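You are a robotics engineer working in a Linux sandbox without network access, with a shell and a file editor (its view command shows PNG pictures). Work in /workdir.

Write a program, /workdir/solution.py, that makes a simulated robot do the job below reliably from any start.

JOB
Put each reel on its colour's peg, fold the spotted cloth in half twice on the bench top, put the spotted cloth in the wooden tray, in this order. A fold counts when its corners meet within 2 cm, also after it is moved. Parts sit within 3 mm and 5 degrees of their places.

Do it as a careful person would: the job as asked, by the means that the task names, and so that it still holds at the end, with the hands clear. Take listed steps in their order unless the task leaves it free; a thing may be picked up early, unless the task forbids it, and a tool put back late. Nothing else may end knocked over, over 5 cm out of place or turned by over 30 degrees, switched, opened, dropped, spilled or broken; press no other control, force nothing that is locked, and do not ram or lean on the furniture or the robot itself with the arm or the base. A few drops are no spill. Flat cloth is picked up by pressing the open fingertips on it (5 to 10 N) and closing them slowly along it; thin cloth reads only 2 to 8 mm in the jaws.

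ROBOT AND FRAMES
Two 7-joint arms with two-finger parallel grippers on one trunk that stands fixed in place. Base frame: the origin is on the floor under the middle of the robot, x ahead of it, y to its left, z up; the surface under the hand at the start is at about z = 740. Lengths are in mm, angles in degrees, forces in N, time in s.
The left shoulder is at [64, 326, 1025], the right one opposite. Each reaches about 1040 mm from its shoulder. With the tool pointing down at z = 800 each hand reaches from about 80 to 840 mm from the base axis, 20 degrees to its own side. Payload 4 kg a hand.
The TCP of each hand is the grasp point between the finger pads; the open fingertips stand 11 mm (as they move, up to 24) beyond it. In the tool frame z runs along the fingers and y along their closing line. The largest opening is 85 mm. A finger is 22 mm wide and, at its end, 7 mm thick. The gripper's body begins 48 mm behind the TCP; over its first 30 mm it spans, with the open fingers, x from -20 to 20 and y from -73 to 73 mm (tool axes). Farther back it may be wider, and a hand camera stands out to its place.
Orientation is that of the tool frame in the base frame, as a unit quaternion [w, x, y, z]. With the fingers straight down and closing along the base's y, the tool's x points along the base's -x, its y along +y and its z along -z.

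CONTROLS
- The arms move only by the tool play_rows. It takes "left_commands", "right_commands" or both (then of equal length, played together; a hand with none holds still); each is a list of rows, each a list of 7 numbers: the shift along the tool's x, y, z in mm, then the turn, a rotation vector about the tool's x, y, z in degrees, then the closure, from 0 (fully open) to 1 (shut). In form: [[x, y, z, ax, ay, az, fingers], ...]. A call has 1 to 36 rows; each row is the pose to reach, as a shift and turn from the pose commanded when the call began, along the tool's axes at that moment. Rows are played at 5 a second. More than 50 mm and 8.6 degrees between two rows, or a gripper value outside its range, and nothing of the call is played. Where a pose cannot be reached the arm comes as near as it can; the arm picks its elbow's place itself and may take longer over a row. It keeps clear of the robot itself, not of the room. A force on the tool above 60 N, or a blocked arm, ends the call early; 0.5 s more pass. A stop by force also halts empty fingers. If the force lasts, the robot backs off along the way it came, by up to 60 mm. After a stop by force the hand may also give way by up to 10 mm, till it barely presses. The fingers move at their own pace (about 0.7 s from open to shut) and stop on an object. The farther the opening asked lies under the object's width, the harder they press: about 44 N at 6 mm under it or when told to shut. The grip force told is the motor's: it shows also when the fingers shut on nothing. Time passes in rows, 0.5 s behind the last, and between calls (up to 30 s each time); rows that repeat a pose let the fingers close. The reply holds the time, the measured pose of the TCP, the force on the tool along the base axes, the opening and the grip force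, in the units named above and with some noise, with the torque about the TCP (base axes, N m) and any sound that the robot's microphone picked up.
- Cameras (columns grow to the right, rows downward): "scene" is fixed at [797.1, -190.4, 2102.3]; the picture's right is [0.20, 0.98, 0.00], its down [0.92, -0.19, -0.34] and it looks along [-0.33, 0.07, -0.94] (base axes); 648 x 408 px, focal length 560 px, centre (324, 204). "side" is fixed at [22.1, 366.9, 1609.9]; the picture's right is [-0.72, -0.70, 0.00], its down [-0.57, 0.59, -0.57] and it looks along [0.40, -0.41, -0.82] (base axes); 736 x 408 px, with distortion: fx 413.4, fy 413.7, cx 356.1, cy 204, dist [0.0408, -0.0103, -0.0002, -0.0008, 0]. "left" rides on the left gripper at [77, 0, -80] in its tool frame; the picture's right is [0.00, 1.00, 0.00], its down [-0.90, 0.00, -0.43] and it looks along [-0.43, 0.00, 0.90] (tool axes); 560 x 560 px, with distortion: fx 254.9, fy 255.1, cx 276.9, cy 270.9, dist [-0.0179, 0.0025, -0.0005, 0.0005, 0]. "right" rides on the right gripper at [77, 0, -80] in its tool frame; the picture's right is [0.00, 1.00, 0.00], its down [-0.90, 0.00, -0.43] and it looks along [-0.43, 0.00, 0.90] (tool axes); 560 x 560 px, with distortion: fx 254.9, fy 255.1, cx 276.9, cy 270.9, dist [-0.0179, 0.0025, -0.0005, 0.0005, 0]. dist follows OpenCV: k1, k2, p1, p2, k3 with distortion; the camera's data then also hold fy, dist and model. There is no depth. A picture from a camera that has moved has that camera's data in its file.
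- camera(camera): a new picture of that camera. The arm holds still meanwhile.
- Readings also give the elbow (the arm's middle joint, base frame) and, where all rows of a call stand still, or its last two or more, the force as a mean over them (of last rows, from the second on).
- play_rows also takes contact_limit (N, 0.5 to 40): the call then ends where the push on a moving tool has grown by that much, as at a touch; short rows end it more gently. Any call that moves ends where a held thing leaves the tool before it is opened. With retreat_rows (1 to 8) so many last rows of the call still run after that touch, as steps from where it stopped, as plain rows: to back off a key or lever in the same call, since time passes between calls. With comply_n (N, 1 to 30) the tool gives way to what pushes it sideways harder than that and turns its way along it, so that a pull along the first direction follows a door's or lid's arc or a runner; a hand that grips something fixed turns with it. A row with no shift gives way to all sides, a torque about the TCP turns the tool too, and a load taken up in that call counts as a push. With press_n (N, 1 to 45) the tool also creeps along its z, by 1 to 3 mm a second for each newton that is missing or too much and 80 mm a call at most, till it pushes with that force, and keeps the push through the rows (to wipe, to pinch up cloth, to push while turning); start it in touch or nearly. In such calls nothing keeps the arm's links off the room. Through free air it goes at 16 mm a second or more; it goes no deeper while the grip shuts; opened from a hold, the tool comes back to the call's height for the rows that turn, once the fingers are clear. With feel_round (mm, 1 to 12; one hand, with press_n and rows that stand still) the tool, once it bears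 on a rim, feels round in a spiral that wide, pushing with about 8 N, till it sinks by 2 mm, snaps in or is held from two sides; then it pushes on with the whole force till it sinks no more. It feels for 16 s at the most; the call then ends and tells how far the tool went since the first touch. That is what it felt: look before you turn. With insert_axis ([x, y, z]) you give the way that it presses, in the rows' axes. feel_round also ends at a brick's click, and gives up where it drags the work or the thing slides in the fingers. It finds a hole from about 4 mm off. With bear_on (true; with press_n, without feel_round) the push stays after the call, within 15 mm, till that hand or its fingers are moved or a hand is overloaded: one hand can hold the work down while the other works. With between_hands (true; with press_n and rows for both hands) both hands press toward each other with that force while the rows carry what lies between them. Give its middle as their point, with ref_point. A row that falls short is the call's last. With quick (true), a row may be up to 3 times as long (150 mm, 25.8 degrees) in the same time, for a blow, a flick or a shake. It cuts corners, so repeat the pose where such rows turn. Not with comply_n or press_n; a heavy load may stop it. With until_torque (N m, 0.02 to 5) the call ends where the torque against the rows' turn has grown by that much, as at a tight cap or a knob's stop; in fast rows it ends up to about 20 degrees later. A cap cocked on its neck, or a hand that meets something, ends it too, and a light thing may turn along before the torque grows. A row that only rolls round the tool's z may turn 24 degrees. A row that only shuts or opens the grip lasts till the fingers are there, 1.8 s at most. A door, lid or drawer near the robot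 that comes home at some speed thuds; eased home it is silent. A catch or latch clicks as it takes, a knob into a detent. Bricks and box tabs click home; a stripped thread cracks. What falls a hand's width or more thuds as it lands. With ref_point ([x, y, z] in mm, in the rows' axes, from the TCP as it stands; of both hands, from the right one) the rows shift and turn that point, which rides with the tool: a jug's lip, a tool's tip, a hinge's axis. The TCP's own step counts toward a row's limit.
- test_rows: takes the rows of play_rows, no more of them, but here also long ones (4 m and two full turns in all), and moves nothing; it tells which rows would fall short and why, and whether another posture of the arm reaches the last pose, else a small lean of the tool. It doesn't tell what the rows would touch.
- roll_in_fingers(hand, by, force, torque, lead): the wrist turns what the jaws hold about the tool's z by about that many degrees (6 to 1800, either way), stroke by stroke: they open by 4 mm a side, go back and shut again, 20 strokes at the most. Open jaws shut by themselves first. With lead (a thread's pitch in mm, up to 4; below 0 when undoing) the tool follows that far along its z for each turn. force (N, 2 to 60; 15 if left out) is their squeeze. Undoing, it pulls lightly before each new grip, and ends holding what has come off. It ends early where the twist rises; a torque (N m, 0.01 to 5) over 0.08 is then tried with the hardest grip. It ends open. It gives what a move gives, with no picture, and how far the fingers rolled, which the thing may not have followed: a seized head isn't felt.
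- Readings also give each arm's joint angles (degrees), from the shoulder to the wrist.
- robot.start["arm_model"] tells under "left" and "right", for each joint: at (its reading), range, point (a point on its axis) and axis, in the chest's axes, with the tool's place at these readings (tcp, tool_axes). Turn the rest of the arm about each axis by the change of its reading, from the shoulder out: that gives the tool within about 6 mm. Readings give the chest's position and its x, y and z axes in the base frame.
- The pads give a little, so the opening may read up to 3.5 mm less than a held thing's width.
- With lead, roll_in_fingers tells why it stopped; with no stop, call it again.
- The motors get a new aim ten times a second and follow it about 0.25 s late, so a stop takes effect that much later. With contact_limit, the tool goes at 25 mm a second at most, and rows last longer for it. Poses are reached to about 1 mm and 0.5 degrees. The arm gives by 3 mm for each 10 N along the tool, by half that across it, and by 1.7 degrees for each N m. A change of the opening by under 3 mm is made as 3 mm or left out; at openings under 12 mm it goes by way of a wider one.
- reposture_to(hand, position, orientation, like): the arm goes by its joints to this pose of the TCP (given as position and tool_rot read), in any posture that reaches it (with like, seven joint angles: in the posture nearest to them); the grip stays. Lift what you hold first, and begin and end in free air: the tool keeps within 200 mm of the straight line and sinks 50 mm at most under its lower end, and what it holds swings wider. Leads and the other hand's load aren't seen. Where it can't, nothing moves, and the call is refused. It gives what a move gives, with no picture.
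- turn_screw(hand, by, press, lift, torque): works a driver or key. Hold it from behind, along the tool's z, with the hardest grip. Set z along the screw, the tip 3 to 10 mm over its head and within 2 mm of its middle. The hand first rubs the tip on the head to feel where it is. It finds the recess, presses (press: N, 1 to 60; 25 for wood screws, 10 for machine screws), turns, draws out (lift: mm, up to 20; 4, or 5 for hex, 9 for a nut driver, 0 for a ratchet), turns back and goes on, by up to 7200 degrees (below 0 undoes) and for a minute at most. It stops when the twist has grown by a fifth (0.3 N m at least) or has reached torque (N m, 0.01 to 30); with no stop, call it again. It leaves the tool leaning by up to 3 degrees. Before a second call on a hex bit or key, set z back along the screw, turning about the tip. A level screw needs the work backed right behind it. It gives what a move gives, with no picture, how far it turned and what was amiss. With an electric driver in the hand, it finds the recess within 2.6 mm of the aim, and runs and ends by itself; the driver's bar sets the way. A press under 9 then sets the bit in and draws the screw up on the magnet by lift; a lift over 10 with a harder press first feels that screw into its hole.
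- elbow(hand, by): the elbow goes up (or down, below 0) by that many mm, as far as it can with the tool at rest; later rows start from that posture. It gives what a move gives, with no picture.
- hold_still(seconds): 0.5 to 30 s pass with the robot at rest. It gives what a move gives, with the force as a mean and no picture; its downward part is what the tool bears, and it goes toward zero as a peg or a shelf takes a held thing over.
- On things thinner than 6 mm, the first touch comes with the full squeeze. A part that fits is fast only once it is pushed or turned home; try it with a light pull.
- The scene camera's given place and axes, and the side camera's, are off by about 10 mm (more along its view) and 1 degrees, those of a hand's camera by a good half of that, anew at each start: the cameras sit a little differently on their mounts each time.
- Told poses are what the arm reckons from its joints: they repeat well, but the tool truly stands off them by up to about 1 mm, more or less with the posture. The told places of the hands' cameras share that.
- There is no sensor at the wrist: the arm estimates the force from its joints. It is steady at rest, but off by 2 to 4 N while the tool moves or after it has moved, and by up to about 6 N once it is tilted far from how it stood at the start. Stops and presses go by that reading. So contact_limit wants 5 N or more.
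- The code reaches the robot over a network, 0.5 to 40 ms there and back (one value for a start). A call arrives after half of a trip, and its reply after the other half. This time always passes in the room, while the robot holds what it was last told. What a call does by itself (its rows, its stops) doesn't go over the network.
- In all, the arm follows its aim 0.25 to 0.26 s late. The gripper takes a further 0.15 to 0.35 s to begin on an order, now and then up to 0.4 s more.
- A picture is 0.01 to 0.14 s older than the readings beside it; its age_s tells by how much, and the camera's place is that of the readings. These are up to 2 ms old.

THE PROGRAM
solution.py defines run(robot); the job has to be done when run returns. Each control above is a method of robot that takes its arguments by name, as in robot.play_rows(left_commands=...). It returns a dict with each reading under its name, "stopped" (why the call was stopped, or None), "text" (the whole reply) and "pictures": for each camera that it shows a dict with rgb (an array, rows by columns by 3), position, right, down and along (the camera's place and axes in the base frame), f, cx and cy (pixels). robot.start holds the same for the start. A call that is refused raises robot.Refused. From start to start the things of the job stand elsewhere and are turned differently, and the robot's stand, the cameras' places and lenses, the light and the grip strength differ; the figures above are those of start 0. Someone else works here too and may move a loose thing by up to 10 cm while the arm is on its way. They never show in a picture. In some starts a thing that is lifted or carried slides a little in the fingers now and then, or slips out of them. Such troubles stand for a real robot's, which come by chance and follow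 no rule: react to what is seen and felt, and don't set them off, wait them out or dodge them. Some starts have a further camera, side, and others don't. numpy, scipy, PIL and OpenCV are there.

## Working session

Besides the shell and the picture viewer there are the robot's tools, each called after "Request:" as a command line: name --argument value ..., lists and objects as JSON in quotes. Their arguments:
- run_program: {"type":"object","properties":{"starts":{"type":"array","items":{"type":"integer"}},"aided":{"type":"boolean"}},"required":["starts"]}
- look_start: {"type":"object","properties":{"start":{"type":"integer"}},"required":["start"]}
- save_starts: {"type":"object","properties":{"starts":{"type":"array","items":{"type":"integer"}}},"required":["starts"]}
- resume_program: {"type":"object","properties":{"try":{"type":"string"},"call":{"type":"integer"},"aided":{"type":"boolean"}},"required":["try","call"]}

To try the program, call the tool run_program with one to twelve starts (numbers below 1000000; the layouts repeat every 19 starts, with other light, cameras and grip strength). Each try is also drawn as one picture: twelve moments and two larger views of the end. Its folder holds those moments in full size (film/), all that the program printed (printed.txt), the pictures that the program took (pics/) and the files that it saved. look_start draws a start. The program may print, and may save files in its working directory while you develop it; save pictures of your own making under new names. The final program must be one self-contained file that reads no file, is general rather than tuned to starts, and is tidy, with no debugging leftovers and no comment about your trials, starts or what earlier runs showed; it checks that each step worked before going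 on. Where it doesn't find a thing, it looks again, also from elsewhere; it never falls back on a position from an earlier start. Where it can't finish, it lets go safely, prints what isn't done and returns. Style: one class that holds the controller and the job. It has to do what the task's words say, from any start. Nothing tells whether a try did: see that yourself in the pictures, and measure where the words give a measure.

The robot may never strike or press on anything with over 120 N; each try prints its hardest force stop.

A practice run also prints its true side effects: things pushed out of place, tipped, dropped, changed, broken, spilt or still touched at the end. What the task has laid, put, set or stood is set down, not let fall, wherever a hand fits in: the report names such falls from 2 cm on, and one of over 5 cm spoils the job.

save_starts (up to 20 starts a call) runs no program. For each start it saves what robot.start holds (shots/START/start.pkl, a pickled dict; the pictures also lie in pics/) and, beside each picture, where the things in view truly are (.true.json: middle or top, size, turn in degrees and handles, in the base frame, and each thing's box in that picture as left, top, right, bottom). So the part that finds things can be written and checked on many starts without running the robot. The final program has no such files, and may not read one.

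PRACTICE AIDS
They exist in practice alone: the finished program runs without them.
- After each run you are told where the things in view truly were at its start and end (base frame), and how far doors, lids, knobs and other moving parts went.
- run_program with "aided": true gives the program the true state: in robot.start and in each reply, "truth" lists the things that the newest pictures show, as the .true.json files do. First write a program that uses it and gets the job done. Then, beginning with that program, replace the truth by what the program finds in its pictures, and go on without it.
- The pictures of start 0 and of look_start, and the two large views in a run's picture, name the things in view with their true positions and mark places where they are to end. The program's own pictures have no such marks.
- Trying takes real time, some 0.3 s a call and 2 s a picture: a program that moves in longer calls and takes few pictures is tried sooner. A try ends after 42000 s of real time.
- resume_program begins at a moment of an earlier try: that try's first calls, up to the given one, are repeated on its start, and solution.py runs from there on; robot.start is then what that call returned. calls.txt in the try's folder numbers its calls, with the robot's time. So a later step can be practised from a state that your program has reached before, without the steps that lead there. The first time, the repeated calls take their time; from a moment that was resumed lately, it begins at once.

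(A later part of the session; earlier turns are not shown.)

View /workdir/view/ov0.png

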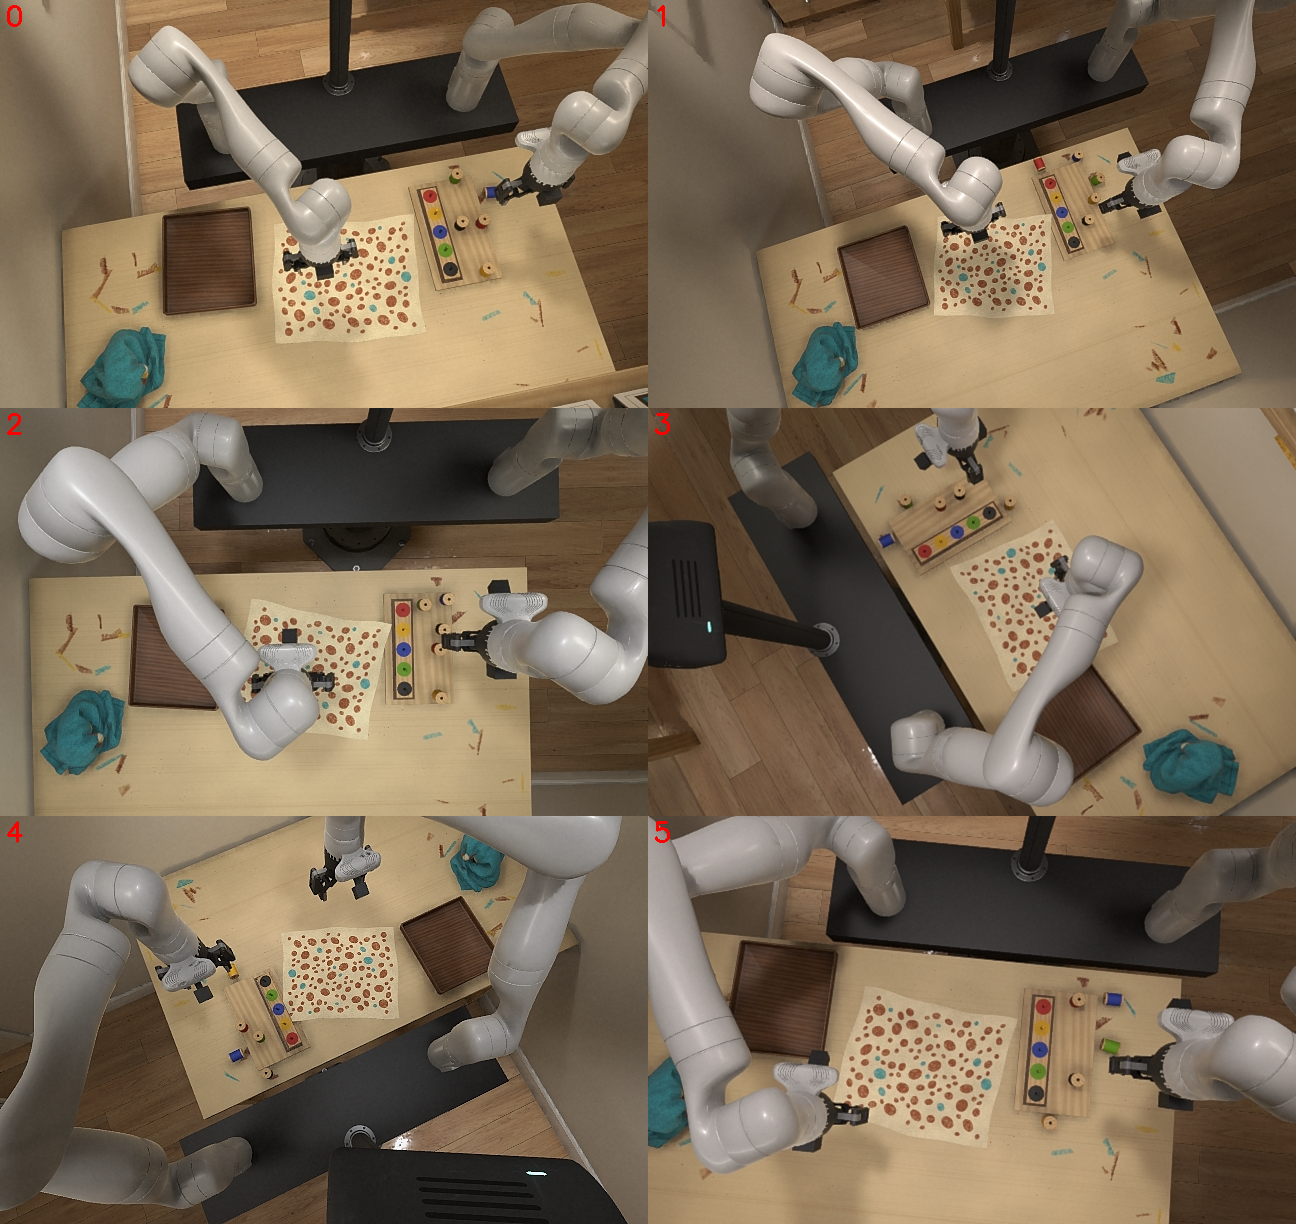

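View /workdir/view/ov1.png

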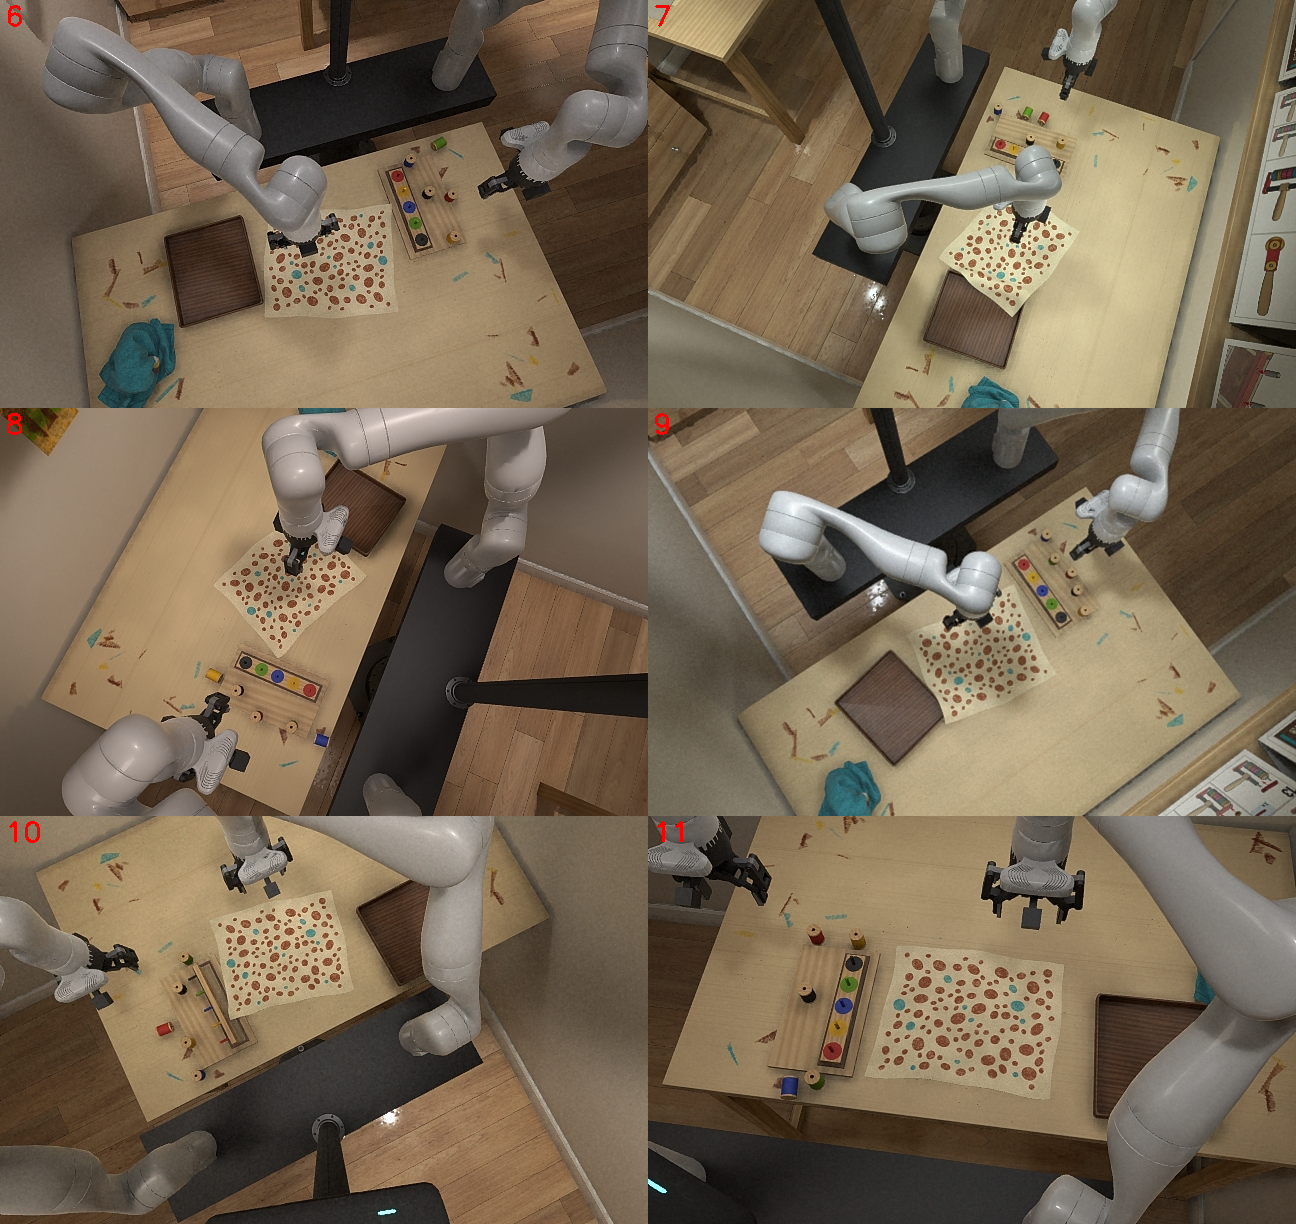

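View /workdir/view/ov2.png

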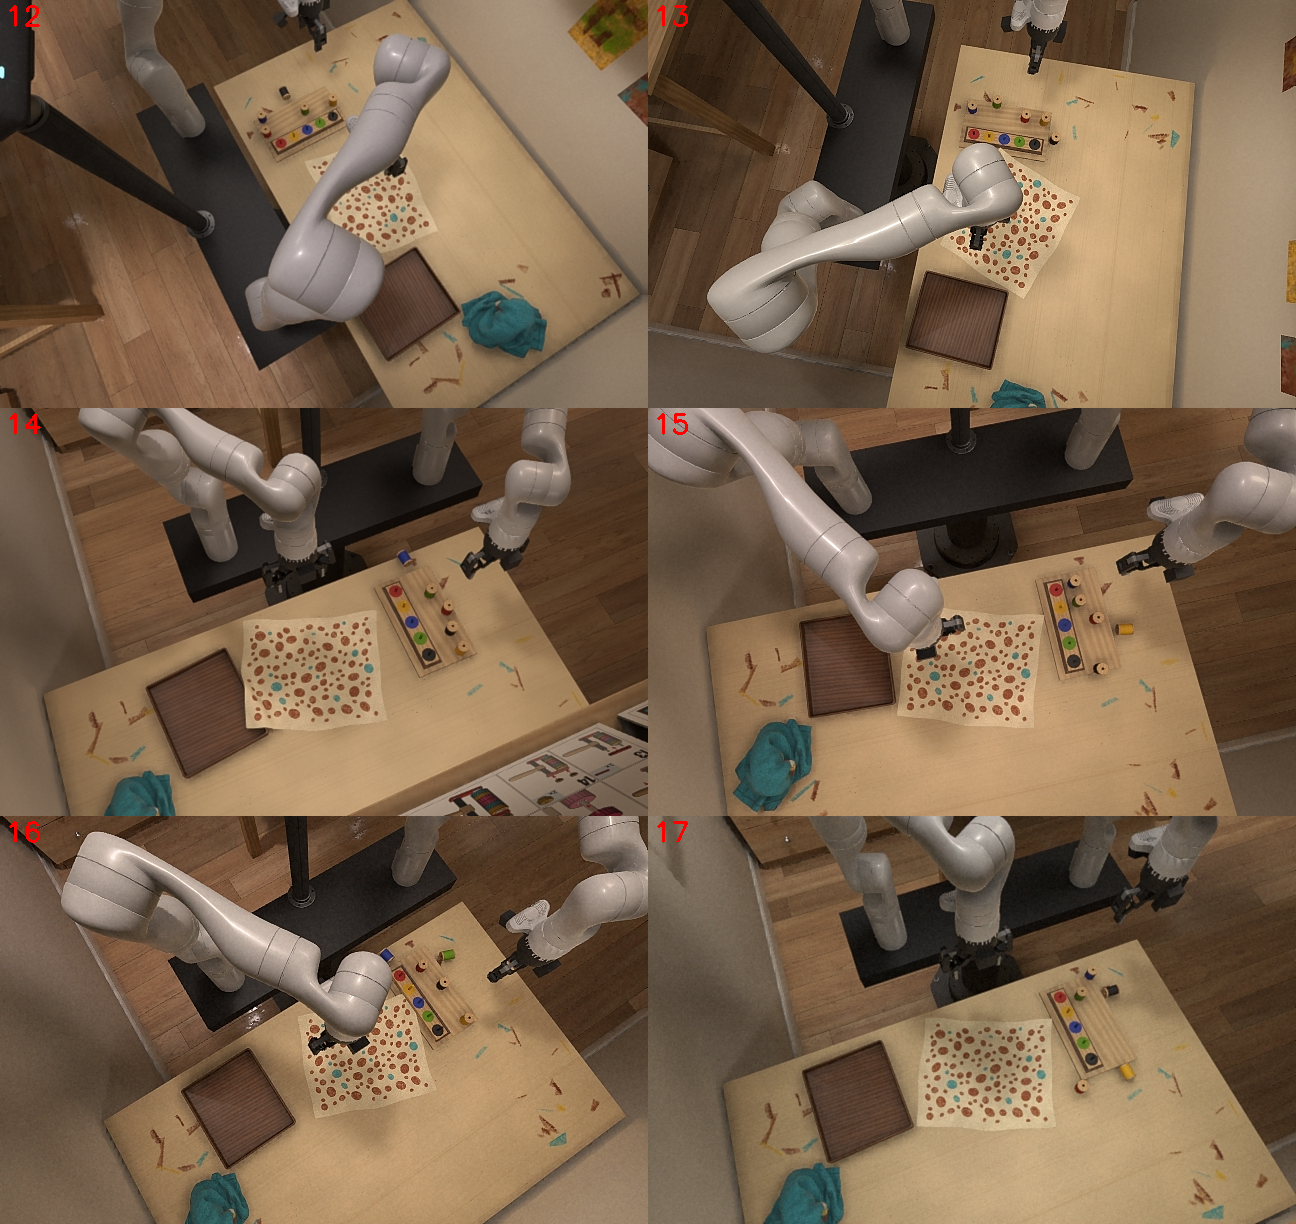

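```bash
cd /workdir; cat > dev/ov2.py <<'E'
import pickle, json, numpy as np, cv2, sys
def load(i): return pickle.load(open(f'shots/{i}/start.pkl','rb'))
def proj(p,P):
    d=np.array(P)-p['position']; z=d@p['along']
    return np.array([p['cx']+p['f']*(d@p['right'])/z,p['cy']+p['f']*(d@p['down'])/z])
ims=[]
for i in [0,1,4,10,16,8]:
    s=load(i); p=s['pictures']['left']; im=p['rgb'][:,:,::-1].copy()
    T={t['name']:t for t in json.load(open(f'shots/{i}/pics/000_left.true.json'))['things']}
    c=proj(p,T['reel board']['centre'])
    M=np.array([[2.2,0,240-2.2*c[0]],[0,2.2,330-2.2*c[1]]])
    im=cv2.warpAffine(im,M,(520,640),flags=cv2.INTER_CUBIC)
    cv2.putText(im,str(i),(5,25),0,0.9,(0,0,255),2); ims.append(im)
cv2.imwrite('view/a.png',np.vstack([np.hstack(ims[:3]),np.hstack(ims[3:])]))
E
python3 dev/ov2.py; cat shots/10/pics/000_left.true.json
```

```text
{"time_s": 0.0, "things": [{"name": "red waxed thread reel", "centre": [391.0, 276.0, 754.0], "size": [30.0, 30.0, 40.0], "yaw": -5.0, "tilt": 90, "foot_top_z": [736.0, 773.0], "box": [290, 119, 331, 152]}, {"name": "yellow waxed thread reel", "centre": [325.0, 230.0, 769.0], "size": [30.0, 30.0, 40.0], "yaw": -177.0, "tilt": 0, "foot_top_z": [749.0, 789.0], "box": [248, 30, 281, 82]}, {"name": "blue waxed thread reel", "centre": [235.0, 246.0, 760.0], "size": [30.0, 30.0, 40.0], "yaw": 47.0, "tilt": 0, "foot_top_z": [740.0, 780.0]}, {"name": "green waxed thread reel", "centre": [544.0, 140.0, 760.0], "size": [30.0, 30.0, 40.0], "yaw": -27.0, "tilt": 0, "foot_top_z": [740.0, 780.0], "box": [189, 249, 219, 280]}, {"name": "black waxed thread reel", "centre": [471.0, 189.0, 769.0], "size": [30.0, 30.0, 40.0], "yaw": -109.0, "tilt": 0, "foot_top_z": [749.0, 789.0], "box": [219, 196, 250, 227]}, {"name": "spotted cloth",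 "centre": [441.0, -107.0, 741.0], "corners": [[253.0, -240.0, 741.0], [543.0, -316.0, 741.0], [621.0, 38.0, 742.0], [332.0, 105.0, 754.0]], "top_z": 757.0, "own_corners": [[332.0, 105.0, 754.0], [253.0, -240.0, 741.0], [543.0, -316.0, 741.0], [621.0, 38.0, 742.0]], "lies_open": 1.0, "box": [-17, 44, 150, 305]}, {"name": "bench top", "top": [585.0, -205.0, 740.0], "size": [1260.0, 790.0], "yaw": -90.0}, {"name": "sewing tray", "top": [332.0, -463.0, 745.0], "size": [215.0, 245.0], "yaw": -89.0}, {"name": "reel stand", "centre": [384.0, 134.0, 769.0], "size": [40.0, 240.0, 44.0], "yaw": 91.0, "tilt": 90, "foot_top_z": [749.0, 789.0], "box": [114, -24, 212, 244]}, {"name": "reel board", "centre": [385.0, 150.0, 747.0], "size": [170.0, 280.0, 14.0], "yaw": -90.0, "tilt": 0, "foot_top_z": [740.0, 754.0], "box": [87, -25, 275, 248]}]}
```

View /workdir/view/a.png

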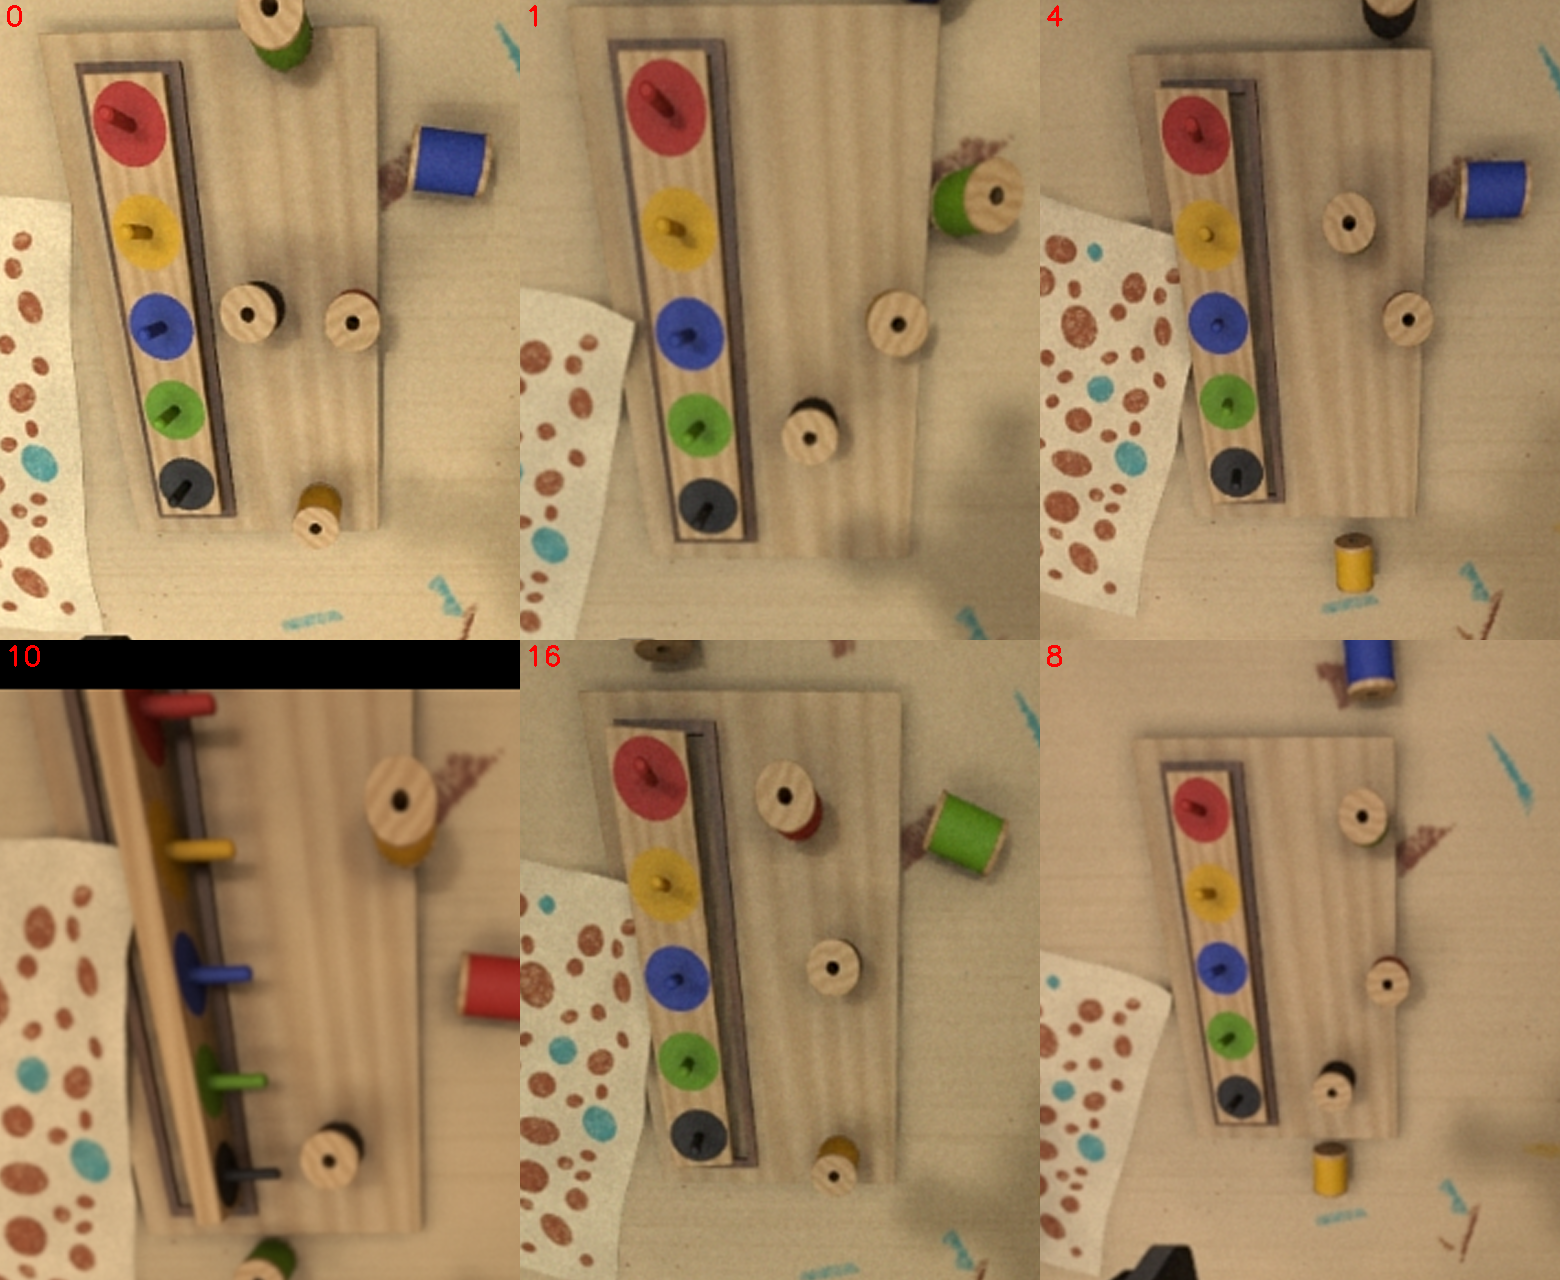

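Request:
look_start --start 10

```text
clock: 0.0
left_position: [484.9, 245.7, 994.2]
left_tool_rot: [0.0, 0.0, 1.0, 0.0]
left_force: [0.0, 0.0, 0.0]
left_ft_torque: [0.0, 0.0, 0.0]
left_width: 85.2
left_grip_force: 0.1
left_joint angles: [-10.9, 22.9, -31.3, 91.4, 12.4, 69.2, 157.1]
left_elbow: [216.0, 366.0, 1413.9]
right_position: [527.0, -132.8, 1009.9]
right_tool_rot: [0.001, 0.0, 1.0, 0.0]
right_force: [0.0, 0.0, 0.0]
right_ft_torque: [0.0, 0.0, 0.0]
right_width: 85.2
right_grip_force: 0.1
right_joint angles: [3.1, 32.7, -34.7, 74.3, 18.3, 78.4, 142.9]
right_elbow: [284.9, -324.0, 1381.1]
chest position: [-0.1, 0.0, 1024.8]
chest axes: [[1.0, 0.0, 0.0], [0.0, 1.0, 0.0], [0.0, 0.0, 1.0]]
pictures: runs/002_start10/pics/000_scene.png, runs/002_start10/pics/000_right.png, runs/002_start10/pics/000_left.png, runs/002_start10/pics/000_side.png
```

Request:
save_starts --starts '[19,20,21,22,23,24,25,26,27,28,29,30,31,32,33,34,35,36,37,48]'

```text
shots/19: start.pkl, pics/000_scene.true.json, pics/000_right.true.json, pics/000_left.true.json, pics/000_side.true.json
shots/20: start.pkl, pics/000_scene.true.json, pics/000_right.true.json, pics/000_left.true.json, pics/000_side.true.json
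shots/21: start.pkl, pics/000_scene.true.json, pics/000_right.true.json, pics/000_left.true.json, pics/000_side.true.json
shots/22: start.pkl, pics/000_scene.true.json, pics/000_right.true.json, pics/000_left.true.json, pics/000_side.true.json
shots/23: start.pkl, pics/000_scene.true.json, pics/000_right.true.json, pics/000_left.true.json, pics/000_side.true.json
shots/24: start.pkl, pics/000_scene.true.json, pics/000_right.true.json, pics/000_left.true.json, pics/000_side.true.json
shots/25: start.pkl, pics/000_scene.true.json, pics/000_right.true.json, pics/000_left.true.json, pics/000_side.true.json
shots/26: start.pkl, pics/000_scene.true.json, pics/000_right.true.json, pics/000_left.true.json, pics/000_side.true.json
shots/27: start.pkl, pics/000_scene.true.json, pics/000_right.true.json, pics/000_left.true.json, pics/000_side.true.json
shots/28: start.pkl, pics/000_scene.true.json, pics/000_right.true.json, pics/000_left.true.json, pics/000_side.true.json
shots/29: start.pkl, pics/000_scene.true.json, pics/000_right.true.json, pics/000_left.true.json, pics/000_side.true.json
shots/30: start.pkl, pics/000_scene.true.json, pics/000_right.true.json, pics/000_left.true.json, pics/000_side.true.json
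shots/31: start.pkl, pics/000_scene.true.json, pics/000_right.true.json, pics/000_left.true.json, pics/000_side.true.json
shots/32: start.pkl, pics/000_scene.true.json, pics/000_right.true.json, pics/000_left.true.json, pics/000_side.true.json
shots/33: start.pkl, pics/000_scene.true.json, pics/000_right.true.json, pics/000_left.true.json, pics/000_side.true.json
shots/34: start.pkl, pics/000_scene.true.json, pics/000_right.true.json, pics/000_left.true.json, pics/000_side.true.json
shots/35: start.pkl, pics/000_scene.true.json, pics/000_right.true.json, pics/000_left.true.json, pics/000_side.true.json
shots/36: start.pkl, pics/000_scene.true.json, pics/000_right.true.json, pics/000_left.true.json, pics/000_side.true.json
shots/37: start.pkl, pics/000_scene.true.json, pics/000_right.true.json, pics/000_left.true.json, pics/000_side.true.json
shots/48: start.pkl, pics/000_scene.true.json, pics/000_right.true.json, pics/000_left.true.json, pics/000_side.true.json
```

View /workdir/runs/002_start10/pics/000_side.png

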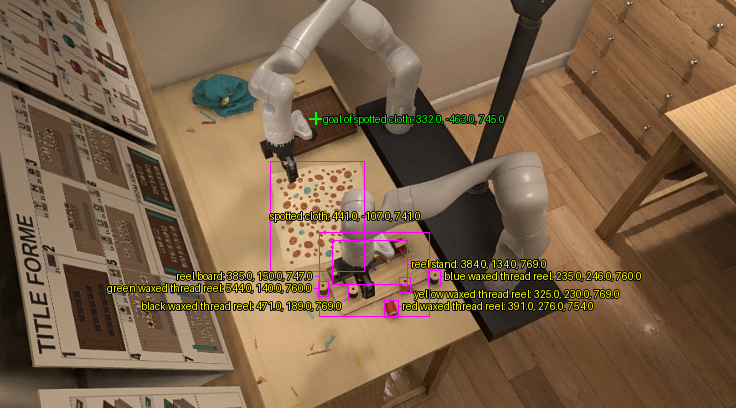

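```bash
cd /workdir; python3 - <<'E'
import pickle, json, numpy as np
def T(i):
    s=pickle.load(open(f'shots/{i}/start.pkl','rb')); o={}
    for c in s['pictures']:
        for t in json.load(open(f'shots/{i}/pics/000_{c}.true.json'))['things']: o[t['name']]=t
    return s,o
for i in list(range(19,38))+[48]:
    s,a=T(i); s0,b=T(i%19)
    d=max(np.abs(np.array(a[n].get('centre',a[n].get('top')))-np.array(b[n].get('centre',b[n].get('top')))).max() for n in a if n in b)
    print(i,list(s['pictures']),d,a['reel stand']['tilt'],s['left_position'],s0['left_position'],s['pictures']['left']['f'],s['pictures']['left']['rgb'].shape,s['pictures']['left']['dist'][:2], s['pictures']['left']['position']-np.array(s['left_position']), s['pictures']['left']['along'], s['pictures']['scene']['position'])
E
```

```text
19 ['scene', 'right', 'left', 'side'] 1.0 0 [474.4, 265.6, 1053.4] [465.2, 280.9, 1029.4] 254.9 (560, 560, 3) [-0.0179  0.0025] [-77.2  -0.3  79.1] [ 4.318e-01  8.000e-04 -9.020e-01] [ 506.1 -271.4 2156.2]
20 ['scene', 'right', 'left', 'side'] 0.0 0 [533.3, 105.5, 1017.0] [534.8, 95.0, 990.5] 254.9 (560, 560, 3) [-0.0179  0.0025] [-76.8  -0.1  79.2] [ 4.306e-01 -2.000e-04 -9.025e-01] [ 679.4 -260.8 1845.8]
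21 ['scene', 'right', 'left', 'side'] 0.0 0 [519.0, 159.7, 1004.9] [439.2, 137.3, 1077.4] 254.9 (560, 560, 3) [-0.0179  0.0025] [-76.6   0.   79.5] [ 4.305e-01  4.000e-04 -9.026e-01] [ 552.8 -288.5 1829.5]
22 ['scene', 'right', 'left', 'side'] 0.0 0 [514.0, 175.0, 1043.6] [442.6, 123.9, 1040.1] 254.9 (560, 560, 3) [-0.0179  0.0025] [-76.8   0.   78.9] [ 4.315e-01 -8.000e-04 -9.021e-01] [ 543.7  -96.2 2157.6]
23 ['scene', 'right', 'left', 'side'] 1.0 11 [523.0, 148.3, 1035.8] [432.4, 155.7, 1063.6] 254.9 (560, 560, 3) [-0.0179  0.0025] [-76.8   0.   78.9] [ 0.4306  0.0012 -0.9025] [ 137.9 -193.3 1816.8]
24 ['scene', 'right', 'left', 'side'] 0.0 0 [507.5, 194.8, 1050.1] [420.1, 186.8, 1094.7] 254.9 (560, 560, 3) [-0.0179  0.0025] [-77.6   0.2  78.9] [ 0.4293  0.0013 -0.9031] [ 356.3 -139.7 1841.5]
25 ['scene', 'right', 'left', 'side'] 0.0 0 [442.0, 126.9, 1065.5] [503.6, 204.7, 999.8] 254.9 (560, 560, 3) [-0.0179  0.0025] [-77.3  -0.1  79.2] [ 4.315e-01  6.000e-04 -9.022e-01] [ 657.4 -224.8 1792.2]
26 ['scene', 'right', 'left', 'side'] 0.0 0 [474.6, 264.2, 1066.3] [487.0, 241.6, 1015.9] 254.9 (560, 560, 3) [-0.0179  0.0025] [-76.8  -0.2  79.2] [ 0.4305  0.0019 -0.9026] [ 590.9 -122.2 1827.6]
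27 ['scene', 'right', 'left', 'side'] 1.0 0 [549.1, 303.3, 994.0] [457.7, 292.6, 1095.5] 254.9 (560, 560, 3) [-0.0179  0.0025] [-77.2   0.2  78.9] [ 4.333e-01  6.000e-04 -9.013e-01] [ 736.  -259.9 2123.4]
28 ['scene', 'right', 'left', 'side'] 1.0 0 [451.3, 303.6, 1092.9] [475.7, 263.0, 1019.8] 254.9 (560, 560, 3) [-0.0179  0.0025] [-77.    0.1  79.5] [ 0.4322 -0.0011 -0.9018] [ 743.5 -169.5 1805.3]
29 ['scene', 'right', 'left', 'side'] 1.0 90 [500.2, 212.8, 1059.0] [484.9, 245.7, 994.2] 254.9 (560, 560, 3) [-0.0179  0.0025] [-77.2  -0.1  79.2] [ 4.293e-01 -9.000e-04 -9.032e-01] [  33.1  105.9 1748.8]
30 ['scene', 'right', 'left', 'side'] 0.0 0 [502.0, 207.6, 993.0] [484.7, 245.1, 1039.0] 254.9 (560, 560, 3) [-0.0179  0.0025] [-77.1  -0.4  79. ] [ 4.314e-01  6.000e-04 -9.022e-01] [ 651.6 -121.1 1783. ]
31 ['scene', 'right', 'left', 'side'] 0.0 0 [510.4, 186.7, 991.6] [482.7, 249.9, 993.3] 254.9 (560, 560, 3) [-0.0179  0.0025] [-77.1   0.3  79.2] [ 4.314e-01 -6.000e-04 -9.022e-01] [ 138.3  166.5 1772.2]
32 ['scene', 'right', 'left', 'side'] 0.0 0 [452.1, 83.5, 1043.7] [518.5, 161.6, 997.4] 254.9 (560, 560, 3) [-0.0179  0.0025] [-77.    0.2  79.2] [ 4.292e-01  1.000e-04 -9.033e-01] [ 727.9 -357.8 1799. ]
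33 ['scene', 'right', 'left', 'side'] 0.0 0 [437.4, 141.5, 1079.3] [505.7, 198.4, 1011.8] 254.9 (560, 560, 3) [-0.0179  0.0025] [-77.1   0.1  79.3] [ 4.287e-01  7.000e-04 -9.035e-01] [ 684.3 -186.4 1799.4]
34 ['scene', 'right', 'left', 'side'] 1.0 0 [482.4, 249.6, 1020.6] [470.8, 271.1, 1055.2] 254.9 (560, 560, 3) [-0.0179  0.0025] [-76.8  -0.4  79.1] [ 4.310e-01  5.000e-04 -9.023e-01] [ 800.9 -146.5 1769.5]
35 ['scene', 'right', 'left', 'side'] 0.0 12 [431.2, 159.5, 1076.1] [492.8, 228.5, 1032.0] 254.9 (560, 560, 3) [-0.0179  0.0025] [-77.   -0.1  79.2] [ 4.298e-01  6.000e-04 -9.029e-01] [ 141.9 -523.6 2133.2]
36 ['scene', 'right', 'left', 'side'] 0.0 0 [433.1, 154.6, 1077.3] [425.1, 175.0, 1089.7] 254.9 (560, 560, 3) [-0.0179  0.0025] [-76.9   0.2  79.1] [ 4.322e-01  1.000e-04 -9.018e-01] [ 576.3 -219.1 1858.3]
37 ['scene', 'right', 'left', 'side'] 0.0 0 [453.6, 73.6, 1090.1] [454.3, 69.5, 1072.3] 254.9 (560, 560, 3) [-0.0179  0.0025] [-77.2  -0.2  79.5] [ 4.305e-01  7.000e-04 -9.026e-01] [ 471.2 -388.7 1869.4]
48 ['scene', 'right', 'left', 'side'] 0.0 90 [473.3, 267.4, 1071.8] [484.9, 245.7, 994.2] 254.9 (560, 560, 3) [-0.0179  0.0025] [-76.9   0.4  79.6] [ 4.299e-01  4.000e-04 -9.029e-01] [ 133.6 -148.6 1815.4]
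```

```bash
cd /workdir; cat > dev/base.py <<'E'
import time, pickle
import numpy as np, cv2
from scipy.spatial.transform import Rotation as Rot
np.set_printoptions(precision=1, suppress=True, linewidth=160)
DOWN = np.diag([-1.0, 1.0, -1.0])
def rz(a): return Rot.from_euler('z', a, degrees=True).as_matrix()
def ry(a): return Rot.from_euler('y', a, degrees=True).as_matrix()
def rx(a): return Rot.from_euler('x', a, degrees=True).as_matrix()
def ori(yaw=0, pitch=0, roll=0):
    "pitch>0: fingers lean forward, camera goes up"
    return rz(yaw) @ ry(-pitch) @ rx(roll) @ DOWN
class Base:
    def __init__(s, robot):
        s.r = robot; s.last = robot.start; s.cmd = {}; s.grip = {'left': 0., 'right': 0.}; s.log = []
        for h in s.grip: s.cmd[h] = s.pose(h)
    def pose(s, h):
        q = s.last[h + '_tool_rot']
        return np.array(s.last[h + '_position'], float), Rot.from_quat([q[1], q[2], q[3], q[0]]).as_matrix()
    def play(s, paths, **kw):
        n = max(len(p) for p in paths.values())
        paths = {h: p + [p[-1]] * (n - len(p)) for h, p in paths.items()}
        for k in range(0, n, 36):
            a = {}
            for h, p in paths.items():
                p0, R0 = s.cmd[h]
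                a[h + '_commands'] = [[*map(float, R0.T @ (P - p0)), *map(float, Rot.from_matrix(R0.T @ R).as_rotvec(degrees=True)), float(g)] for P, R, g in p[k:k + 36]]
            s.last = s.r.play_rows(**a, **kw)
            for h, p in paths.items():
                P, R, g = p[k:k + 36][-1]; s.cmd[h] = (P, R); s.grip[h] = g
                if s.last['stopped'] or 'press_n' in kw: s.cmd[h] = s.pose(h)
            if s.last['stopped']:
                print('STOP', s.last['stopped']); break
        return s.last
    def line(s, h, P=None, R=None, g=None, step=35, ang=7, frm=None, n=1):
        p0, R0, g0 = frm if frm is not None else (*s.cmd[h], s.grip[h])
        P = p0 if P is None else np.array(P, float); R = R0 if R is None else R; g = g0 if g is None else g
        rv = Rot.from_matrix(R0.T @ R).as_rotvec()
        n = int(max(n, np.ceil(np.linalg.norm(P - p0) / step), np.ceil(np.degrees(np.linalg.norm(rv)) / ang)))
        return [(p0 + (P - p0) * t, R0 @ Rot.from_rotvec(rv * t).as_matrix(), g0 + (g - g0) * t) for t in np.arange(1, n + 1) / n]
    def go(s, h, P=None, R=None, g=None, step=35, ang=7, n=1, hold=0, **kw):
        p = s.line(h, P, R, g, step, ang, n=n)
        return s.play({h: p + [p[-1]] * hold}, **kw)
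    def say(s, tag, *hs):
        for h in hs:
            p, R = s.pose(h); L = s.last
            print(tag, h, 't', L['clock'], 'p', p, 'err', p - s.cmd[h][0], Rot.from_matrix(R @ s.cmd[h][1].T).as_rotvec(degrees=True), 'F', L[h + '_force'], 'w', L[h + '_width'], 'gf', L[h + '_grip_force'])
    def pic(s, c):
        s.last = s.r.camera(camera=c); s.log.append(s.last); return s.last['pictures'][c]
    def truth(s, r=None):
        t = (r or s.last).get('truth') or []
        if isinstance(t, dict): t = t.get('things', t)
        return {x['name']: x for x in t}
    def dump(s):
        pickle.dump([{k: v for k, v in r.items()} for r in [s.r.start] + s.log], open('log.pkl', 'wb'))
E
cat > dev/e1.py <<'E'
def run(robot):
    s = Base(robot)
    print(type(robot.start.get('truth')), str(robot.start.get('truth'))[:300])
    print([a for a in dir(robot) if not a.startswith('_')])
    T = s.truth()
    b = np.array(T['reel board']['centre'])
    r = s.go('left', [b[0], b[1], 900], ori(0))
    print(r['text'], list(r), list(r.get('pictures', {})))
    s.say('a', 'left'); s.pic('left'); print(s.last['text'], list(s.last))
    s.go('left', [b[0], b[1] - 20, 840], ori(0), hold=2); s.say('b', 'left'); s.pic('left')
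    s.go('left', [b[0], b[1], 850], ori(-90), hold=2); s.say('c', 'left'); s.pic('left')
    s.go('left', [b[0], b[1], 850], ori(-90, 35), hold=2); s.say('d', 'left'); s.pic('left')
    s.go('left', [354, 322, 850], ori(-90, 35), hold=2); s.say('d', 'left'); s.pic('left')
    s.go('left', [354, 322, 850], ori(90, 0), hold=2); s.say('d', 'left'); s.pic('left')
    s.go('left', [354, 322, 850], ori(90, 25), hold=2); s.say('d', 'left'); s.pic('left')
    y = np.array(T['yellow waxed thread reel']['centre'])
    s.go('left', [y[0], y[1], 850], ori(0), g=0.3); s.pic('left')
    s.go('left', [y[0], y[1], 783], ori(0), step=20, hold=2); s.say('e', 'left'); s.pic('left')
    s.go('left', g=0.7, n=3, hold=3); s.say('f', 'left'); s.pic('left')
    s.go('left', [y[0], y[1], 850], step=20); s.say('g', 'left'); s.pic('left')
    s.go('left', [387, 160, 845], hold=2); s.say('h', 'left'); s.pic('left'); s.pic('side')
    print(s.r.play_rows.__doc__)
    print(s.r.test_rows(left_commands=[[0,0,-100,0,0,0,0.7],[-700,0,0,0,0,0,0.7]])['text'])
    s.go('left', [387, 160, 790], step=10, contact_limit=6); s.say('i', 'left'); print(s.last['text']); s.pic('left')
    s.go('left', g=0.45, n=2, hold=2); s.go('left', [387, 160, 900]); s.pic('left')
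    s.dump()
E
cat dev/base.py dev/e1.py > solution.py
```

```text
(no output)
```

Request:
run_program --starts '[0]' --aided true

```text
start 0: the program ran to its end; ended at 34 s after 31 calls; force stops 0; side effects: none; picture: runs/004_start0/film.png
truly, at the start (base frame, mm): red waxed thread reel middle [431.0, 271.0, 769.0], turned -25.0 degrees; yellow waxed thread reel middle [553.0, 245.0, 769.0], turned -90.0 degrees; blue waxed thread reel middle [354.0, 322.0, 754.0], turned 174.0 degrees; green waxed thread reel middle [299.0, 238.0, 769.0], turned -101.0 degrees; black waxed thread reel middle [426.0, 216.0, 769.0], turned -104.0 degrees; spotted cloth middle [501.0, -94.0, 741.0], its own corners [[370.0, 112.0, 741.0], [327.0, -248.0, 741.0], [624.0, -292.0, 741.0], [667.0, 68.0, 742.0]], 100% lying open; bench top top [635.0, -155.0, 740.0], turned -90.0 degrees; sewing tray top [391.0, -423.0, 745.0], turned -95.0 degrees; reel board middle [435.0, 200.0, 747.0], turned -90.0 degrees; reel stand middle [435.0, 160.0, 771.0], turned -90.0 degrees; wooden tray middle [391.0, -423.0, 752.0], turned -95.0 degrees
truly, at the end (base frame, mm): red waxed thread reel middle [431.0, 271.0, 769.0], turned -25.0 degrees; yellow waxed thread reel middle [553.0, 245.0, 769.0], turned -90.0 degrees; blue waxed thread reel middle [354.0, 322.0, 754.0], turned 174.0 degrees; green waxed thread reel middle [299.0, 238.0, 769.0], turned -101.0 degrees; black waxed thread reel middle [426.0, 216.0, 769.0], turned -104.0 degrees; spotted cloth middle [501.0, -94.0, 741.0], its own corners [[370.0, 112.0, 741.0], [327.0, -248.0, 741.0], [624.0, -292.0, 741.0], [667.0, 68.0, 742.0]], 100% lying open; bench top top [635.0, -155.0, 740.0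], turned -90.0 degrees; sewing tray top [391.0, -423.0, 745.0], turned -95.0 degrees; reel stand middle [435.0, 160.0, 771.0], turned -90.0 degrees; reel board middle [435.0, 200.0, 747.0], turned -90.0 degrees; wooden tray middle [391.0, -423.0, 752.0], turned -95.0 degrees
position', 'right_tool_rot', 'right_force', 'right_ft_torque', 'right_width', 'right_grip_force', 'right_joint angles', 'right_elbow', "left joints allow a turn about the tool's z of", 'chest position', 'chest axes', 'truth', 'pictures'] []
a left t 1.7 p [435.1 199.8 900. ] err [ 0.1 -0.2  0. ] [0.1 0.  0. ] F [0.5, -0.8, 0.6] w 85.2 gf 0.0
taken ['stopped', 'text', 'taken', 'truth', 'pictures']
b left t 3.0 p [435.2 179.8 839.9] err [ 0.2 -0.2 -0.1] [0. 0. 0.] F [1.2, 1.6, -0.4] w 85.2 gf 0.0
c left t 7.0 p [433.5 199.9 849.4] err [-1.5 -0.1 -0.6] [0.  0.  0.4] F [0.6, 0.5, 0.0] w 85.2 gf 0.1
d left t 7.8 p [433.6 200.  849.6] err [-1.4  0.  -0.4] [35.   0.1  0.4] F [0.6, 0.4, 0.1] w 85.2 gf 0.0
d left t 9.7 p [351.3 299.2 920.2] err [ -2.7 -22.8  70.2] [35.   0.1  0.4] F [-0.1, -1.2, 0.0] w 85.2 gf 0.0
d left t 15.8 p [351.4 298.7 919.6] err [ -2.6 -23.3  69.6] [35.2 -0.   0.3] F [2.4, -0.3, 0.0] w 85.2 gf 0.0
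d left t 17.2 p [352.2 300.6 919.8] err [ -1.8 -21.4  69.8] [25.2 -0.2  0.3] F [0.5, -0.9, 0.3] w 85.2 gf 0.1
e left t 22.3 p [551.5 260.7 826.8] err [-1.5 15.7 43.8] [25.4  0.1  0.3] F [0.7, 0.1, 1.1] w 59.2 gf 0.0
f left t 24.8 p [551.4 260.7 826.8] err [-1.6 15.7 43.8] [25.4  0.1  0.3] F [0.6, 0.1, 0.9] w 25.2 gf 0.1
g left t 26.1 p [551.3 232.2 887.6] err [ -1.7 -12.8  37.6] [25.4  0.1  0.3] F [-0.3, 0.1, -0.8] w 25.2 gf 0.1
h left t 27.9 p [418.1 172.  854.8] err [31.1 12.   9.8] [25.2 -0.1  0.8] F [1.4, -0.1, -0.2] w 25.2 gf 0.0
None
left hand would fall short: row 1, 2 (row 1: joint 1 at its end (1 is at the shoulder); short by 94.0 mm and 0.0 degrees; no clear posture reaches the last pose from here)
i left t 30.7 p [417.9 195.4 804.6] err [30.9 35.4 14.6] [25.4 -0.   0.8] F [0.1, -0.9, 0.0] w 25.2 gf 0.1
clock: 30.7
left_position: [417.9, 195.4, 804.6]
left_tool_rot: [0.0, -0.007, 0.976, 0.22]
left_force: [0.1, -0.9, 0.0]
left_ft_torque: [0.19, -0.18, -0.01]
left_width: 25.2
left_grip_force: 0.1
left_joint angles: [172.9, -73.0, 99.7, 107.5, 72.9, 101.2, 82.0]
left_elbow: [459.0, 367.0, 1154.1]
right_position: [519.3, -157.3, 1009.9]
right_tool_rot: [0.0, 0.001, 1.0, 0.001]
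right_force: [0.1, 0.4, 1.0]
right_ft_torque: [-0.1, 0.06, 0.01]
right_width: 85.2
right_grip_force: 0.0
right_joint angles: [-1.4, 31.1, -36.9, 77.8, 18.4, 77.1, 144.4]
right_elbow: [273.9, -341.9, 1387.0]
left joints allow a turn about the tool's z of: [90.0, -260.0]
chest position: [-0.1, -0.1, 1024.7]
chest axes: [[1.0, 0.0, 0.0], [0.0, 1.0, 0.0], [0.0, 0.0, 1.0]]
```

```bash
cd /workdir; ls runs/004_start0 runs/004_start0/pics; head -c 2500 runs/004_start0/printed.txt; cat runs/004_start0/calls.txt | cut -c1-200 | head -40
```

```text
runs/004_start0:
calls.txt
film
film.png
log.pkl
pics
printed.txt
solution.py

runs/004_start0/pics:
000_left.json
000_left.png
000_right.json
000_right.png
000_scene.json
000_scene.png
000_side.json
000_side.png
002_left.json
002_left.png
004_left.json
004_left.png
007_left.json
007_left.png
009_left.json
009_left.png
011_left.json
011_left.png
014_left.json
014_left.png
016_left.json
016_left.png
018_left.json
018_left.png
021_left.json
021_left.png
023_left.json
023_left.png
025_left.json
025_left.png
028_left.json
028_left.png
029_side.json
029_side.png
032_left.json
032_left.png
036_left.json
036_left.png
<class 'list'> [{'name': 'red waxed thread reel', 'centre': [431.0, 271.0, 769.0], 'size': [30.0, 30.0, 40.0], 'yaw': -25.0, 'tilt': 0, 'foot_top_z': [749.0, 789.0]}, {'name': 'yellow waxed thread reel', 'centre': [553.0, 245.0, 769.0], 'size': [30.0, 30.0, 40.0], 'yaw': -90.0, 'tilt': 0, 'foot_top_z': [749.0, 789
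['Refused', 'start']
clock: 1.7
left_position: [435.1, 199.8, 900.0]
left_tool_rot: [0.0, 0.0, 1.0, 0.001]
left_force: [0.5, -0.8, 0.6]
left_ft_torque: [0.23, 0.09, 0.15]
left_width: 85.2
left_grip_force: 0.0
left_joint angles: [148.6, -53.1, 93.2, 110.2, 55.6, 75.6, 106.8]
left_elbow: [350.0, 493.1, 1283.0]
right_position: [519.3, -157.4, 1009.9]
right_tool_rot: [0.0, 0.001, 1.0, 0.001]
right_force: [-0.2, -0.1, 0.4]
right_ft_torque: [0.03, 0.04, -0.01]
right_width: 85.2
right_grip_force: 0.0
right_joint angles: [-1.4, 31.1, -36.8, 77.8, 18.4, 77.1, 144.4]
right_elbow: [273.9, -341.9, 1387.0]
left joints allow a turn about the tool's z of: [80.0, -320.0]
chest position: [-0.1, -0.1, 1024.7]
chest axes: [[1.0, 0.0, 0.0], [0.0, 1.0, 0.0], [0.0, 0.0, 1.0]] ['stopped', 'text', 'clock', 'left_position', 'left_tool_rot', 'left_force', 'left_ft_torque', 'left_width', 'left_grip_force', 'left_joint angles', 'left_elbow', 'right_position', 'right_tool_rot', 'right_force', 'right_ft_torque', 'right_width', 'right_grip_force', 'right_joint angles', 'right_elbow', "left joints allow a turn about the tool's z of", 'chest position', 'chest axes', 'truth', 'pictures'] []
a left t 1.7 p [435.1 199.8 900. ] err [ 0.1 -0.2  0. ] [0.1 0.  0. ] F [0.5, -0.8, 0.6] w 85.2 gf 0.0
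taken ['stopped', 'text', 'taken', 'truth', 'pictures']
b left t 3.0 p [435.2 179.8 839.9] err [ 0.2 -0.2 -0.1] [0. 0. 0.] F [1.2, 1.6, -0.4] w 85.2 gf 0.0
c left t 7.0 p [433.5 199.9 849.4] err [-1.5 -0.1 -0.6] [0.  0.  0.4] F [0.6, 0.5, 0.0] w 85.2 gf 0.1
d left t 7.8 p [433.6 200.  849.6] err [-1.4  0.  -0.4] [35.   0.1  0.4] F [0.6, 0.4, 0.1] w 85.2 gf 0.0
d left t 9.7 p [351.3 299.2 920.2] err [ -2.7 -22.8  70.2] [35.   0.1  0.4] F [-0.1, -1.2, 0.0] w 85.2 gf 0.0
d left t 15.8 p [351.4 298.7 919.6] err [ -2.6 -23.3  69.6] [35.2 -0.   0.3] F [2.4, -0.3, 0.0] w 85.2 gf 0.0
d left t 17.2 p [352.2 300.6 919.8] err [ -1.8 -21.4  69.8] [25.2 -0.2  0.3] F [0.5, -0.9, 0.3] w 85.2 gf 0.1
e left t 22.3 p [551.5 260.7 826.8] err [-1.5 15.7 43.8] [25.4  0.1  0.3] F [0.7, 0.1, 1.1] w 59.2 gf 0.0
f left t 24.8 p [551.4 260.7 826.8] err [-1.6 15.7 43.8] [25.4  0.1  0.3] F [0.6, 0.1, 0.9] w 25.2 gf 0.1
1 1.7 s play_rows
2 1.7 s camera
3 3.0 s play_rows
4 3.0 s camera
5 7.0 s play_rows
6 7.0 s camera
7 7.8 s play_rows
8 7.8 s camera
9 9.7 s play_rows
10 9.7 s camera
11 15.8 s play_rows
12 15.8 s camera
13 17.2 s play_rows
14 17.2 s camera
15 20.6 s play_rows
16 20.6 s camera
17 22.3 s play_rows
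18 22.3 s camera
19 24.8 s play_rows
20 24.8 s camera
21 26.1 s play_rows
22 26.1 s camera
23 27.9 s play_rows
24 27.9 s camera
25 27.9 s camera
26 28.0 s test_rows
27 30.7 s play_rows
28 30.7 s camera
29 32.6 s play_rows
30 33.7 s play_rows
31 33.7 s camera
```

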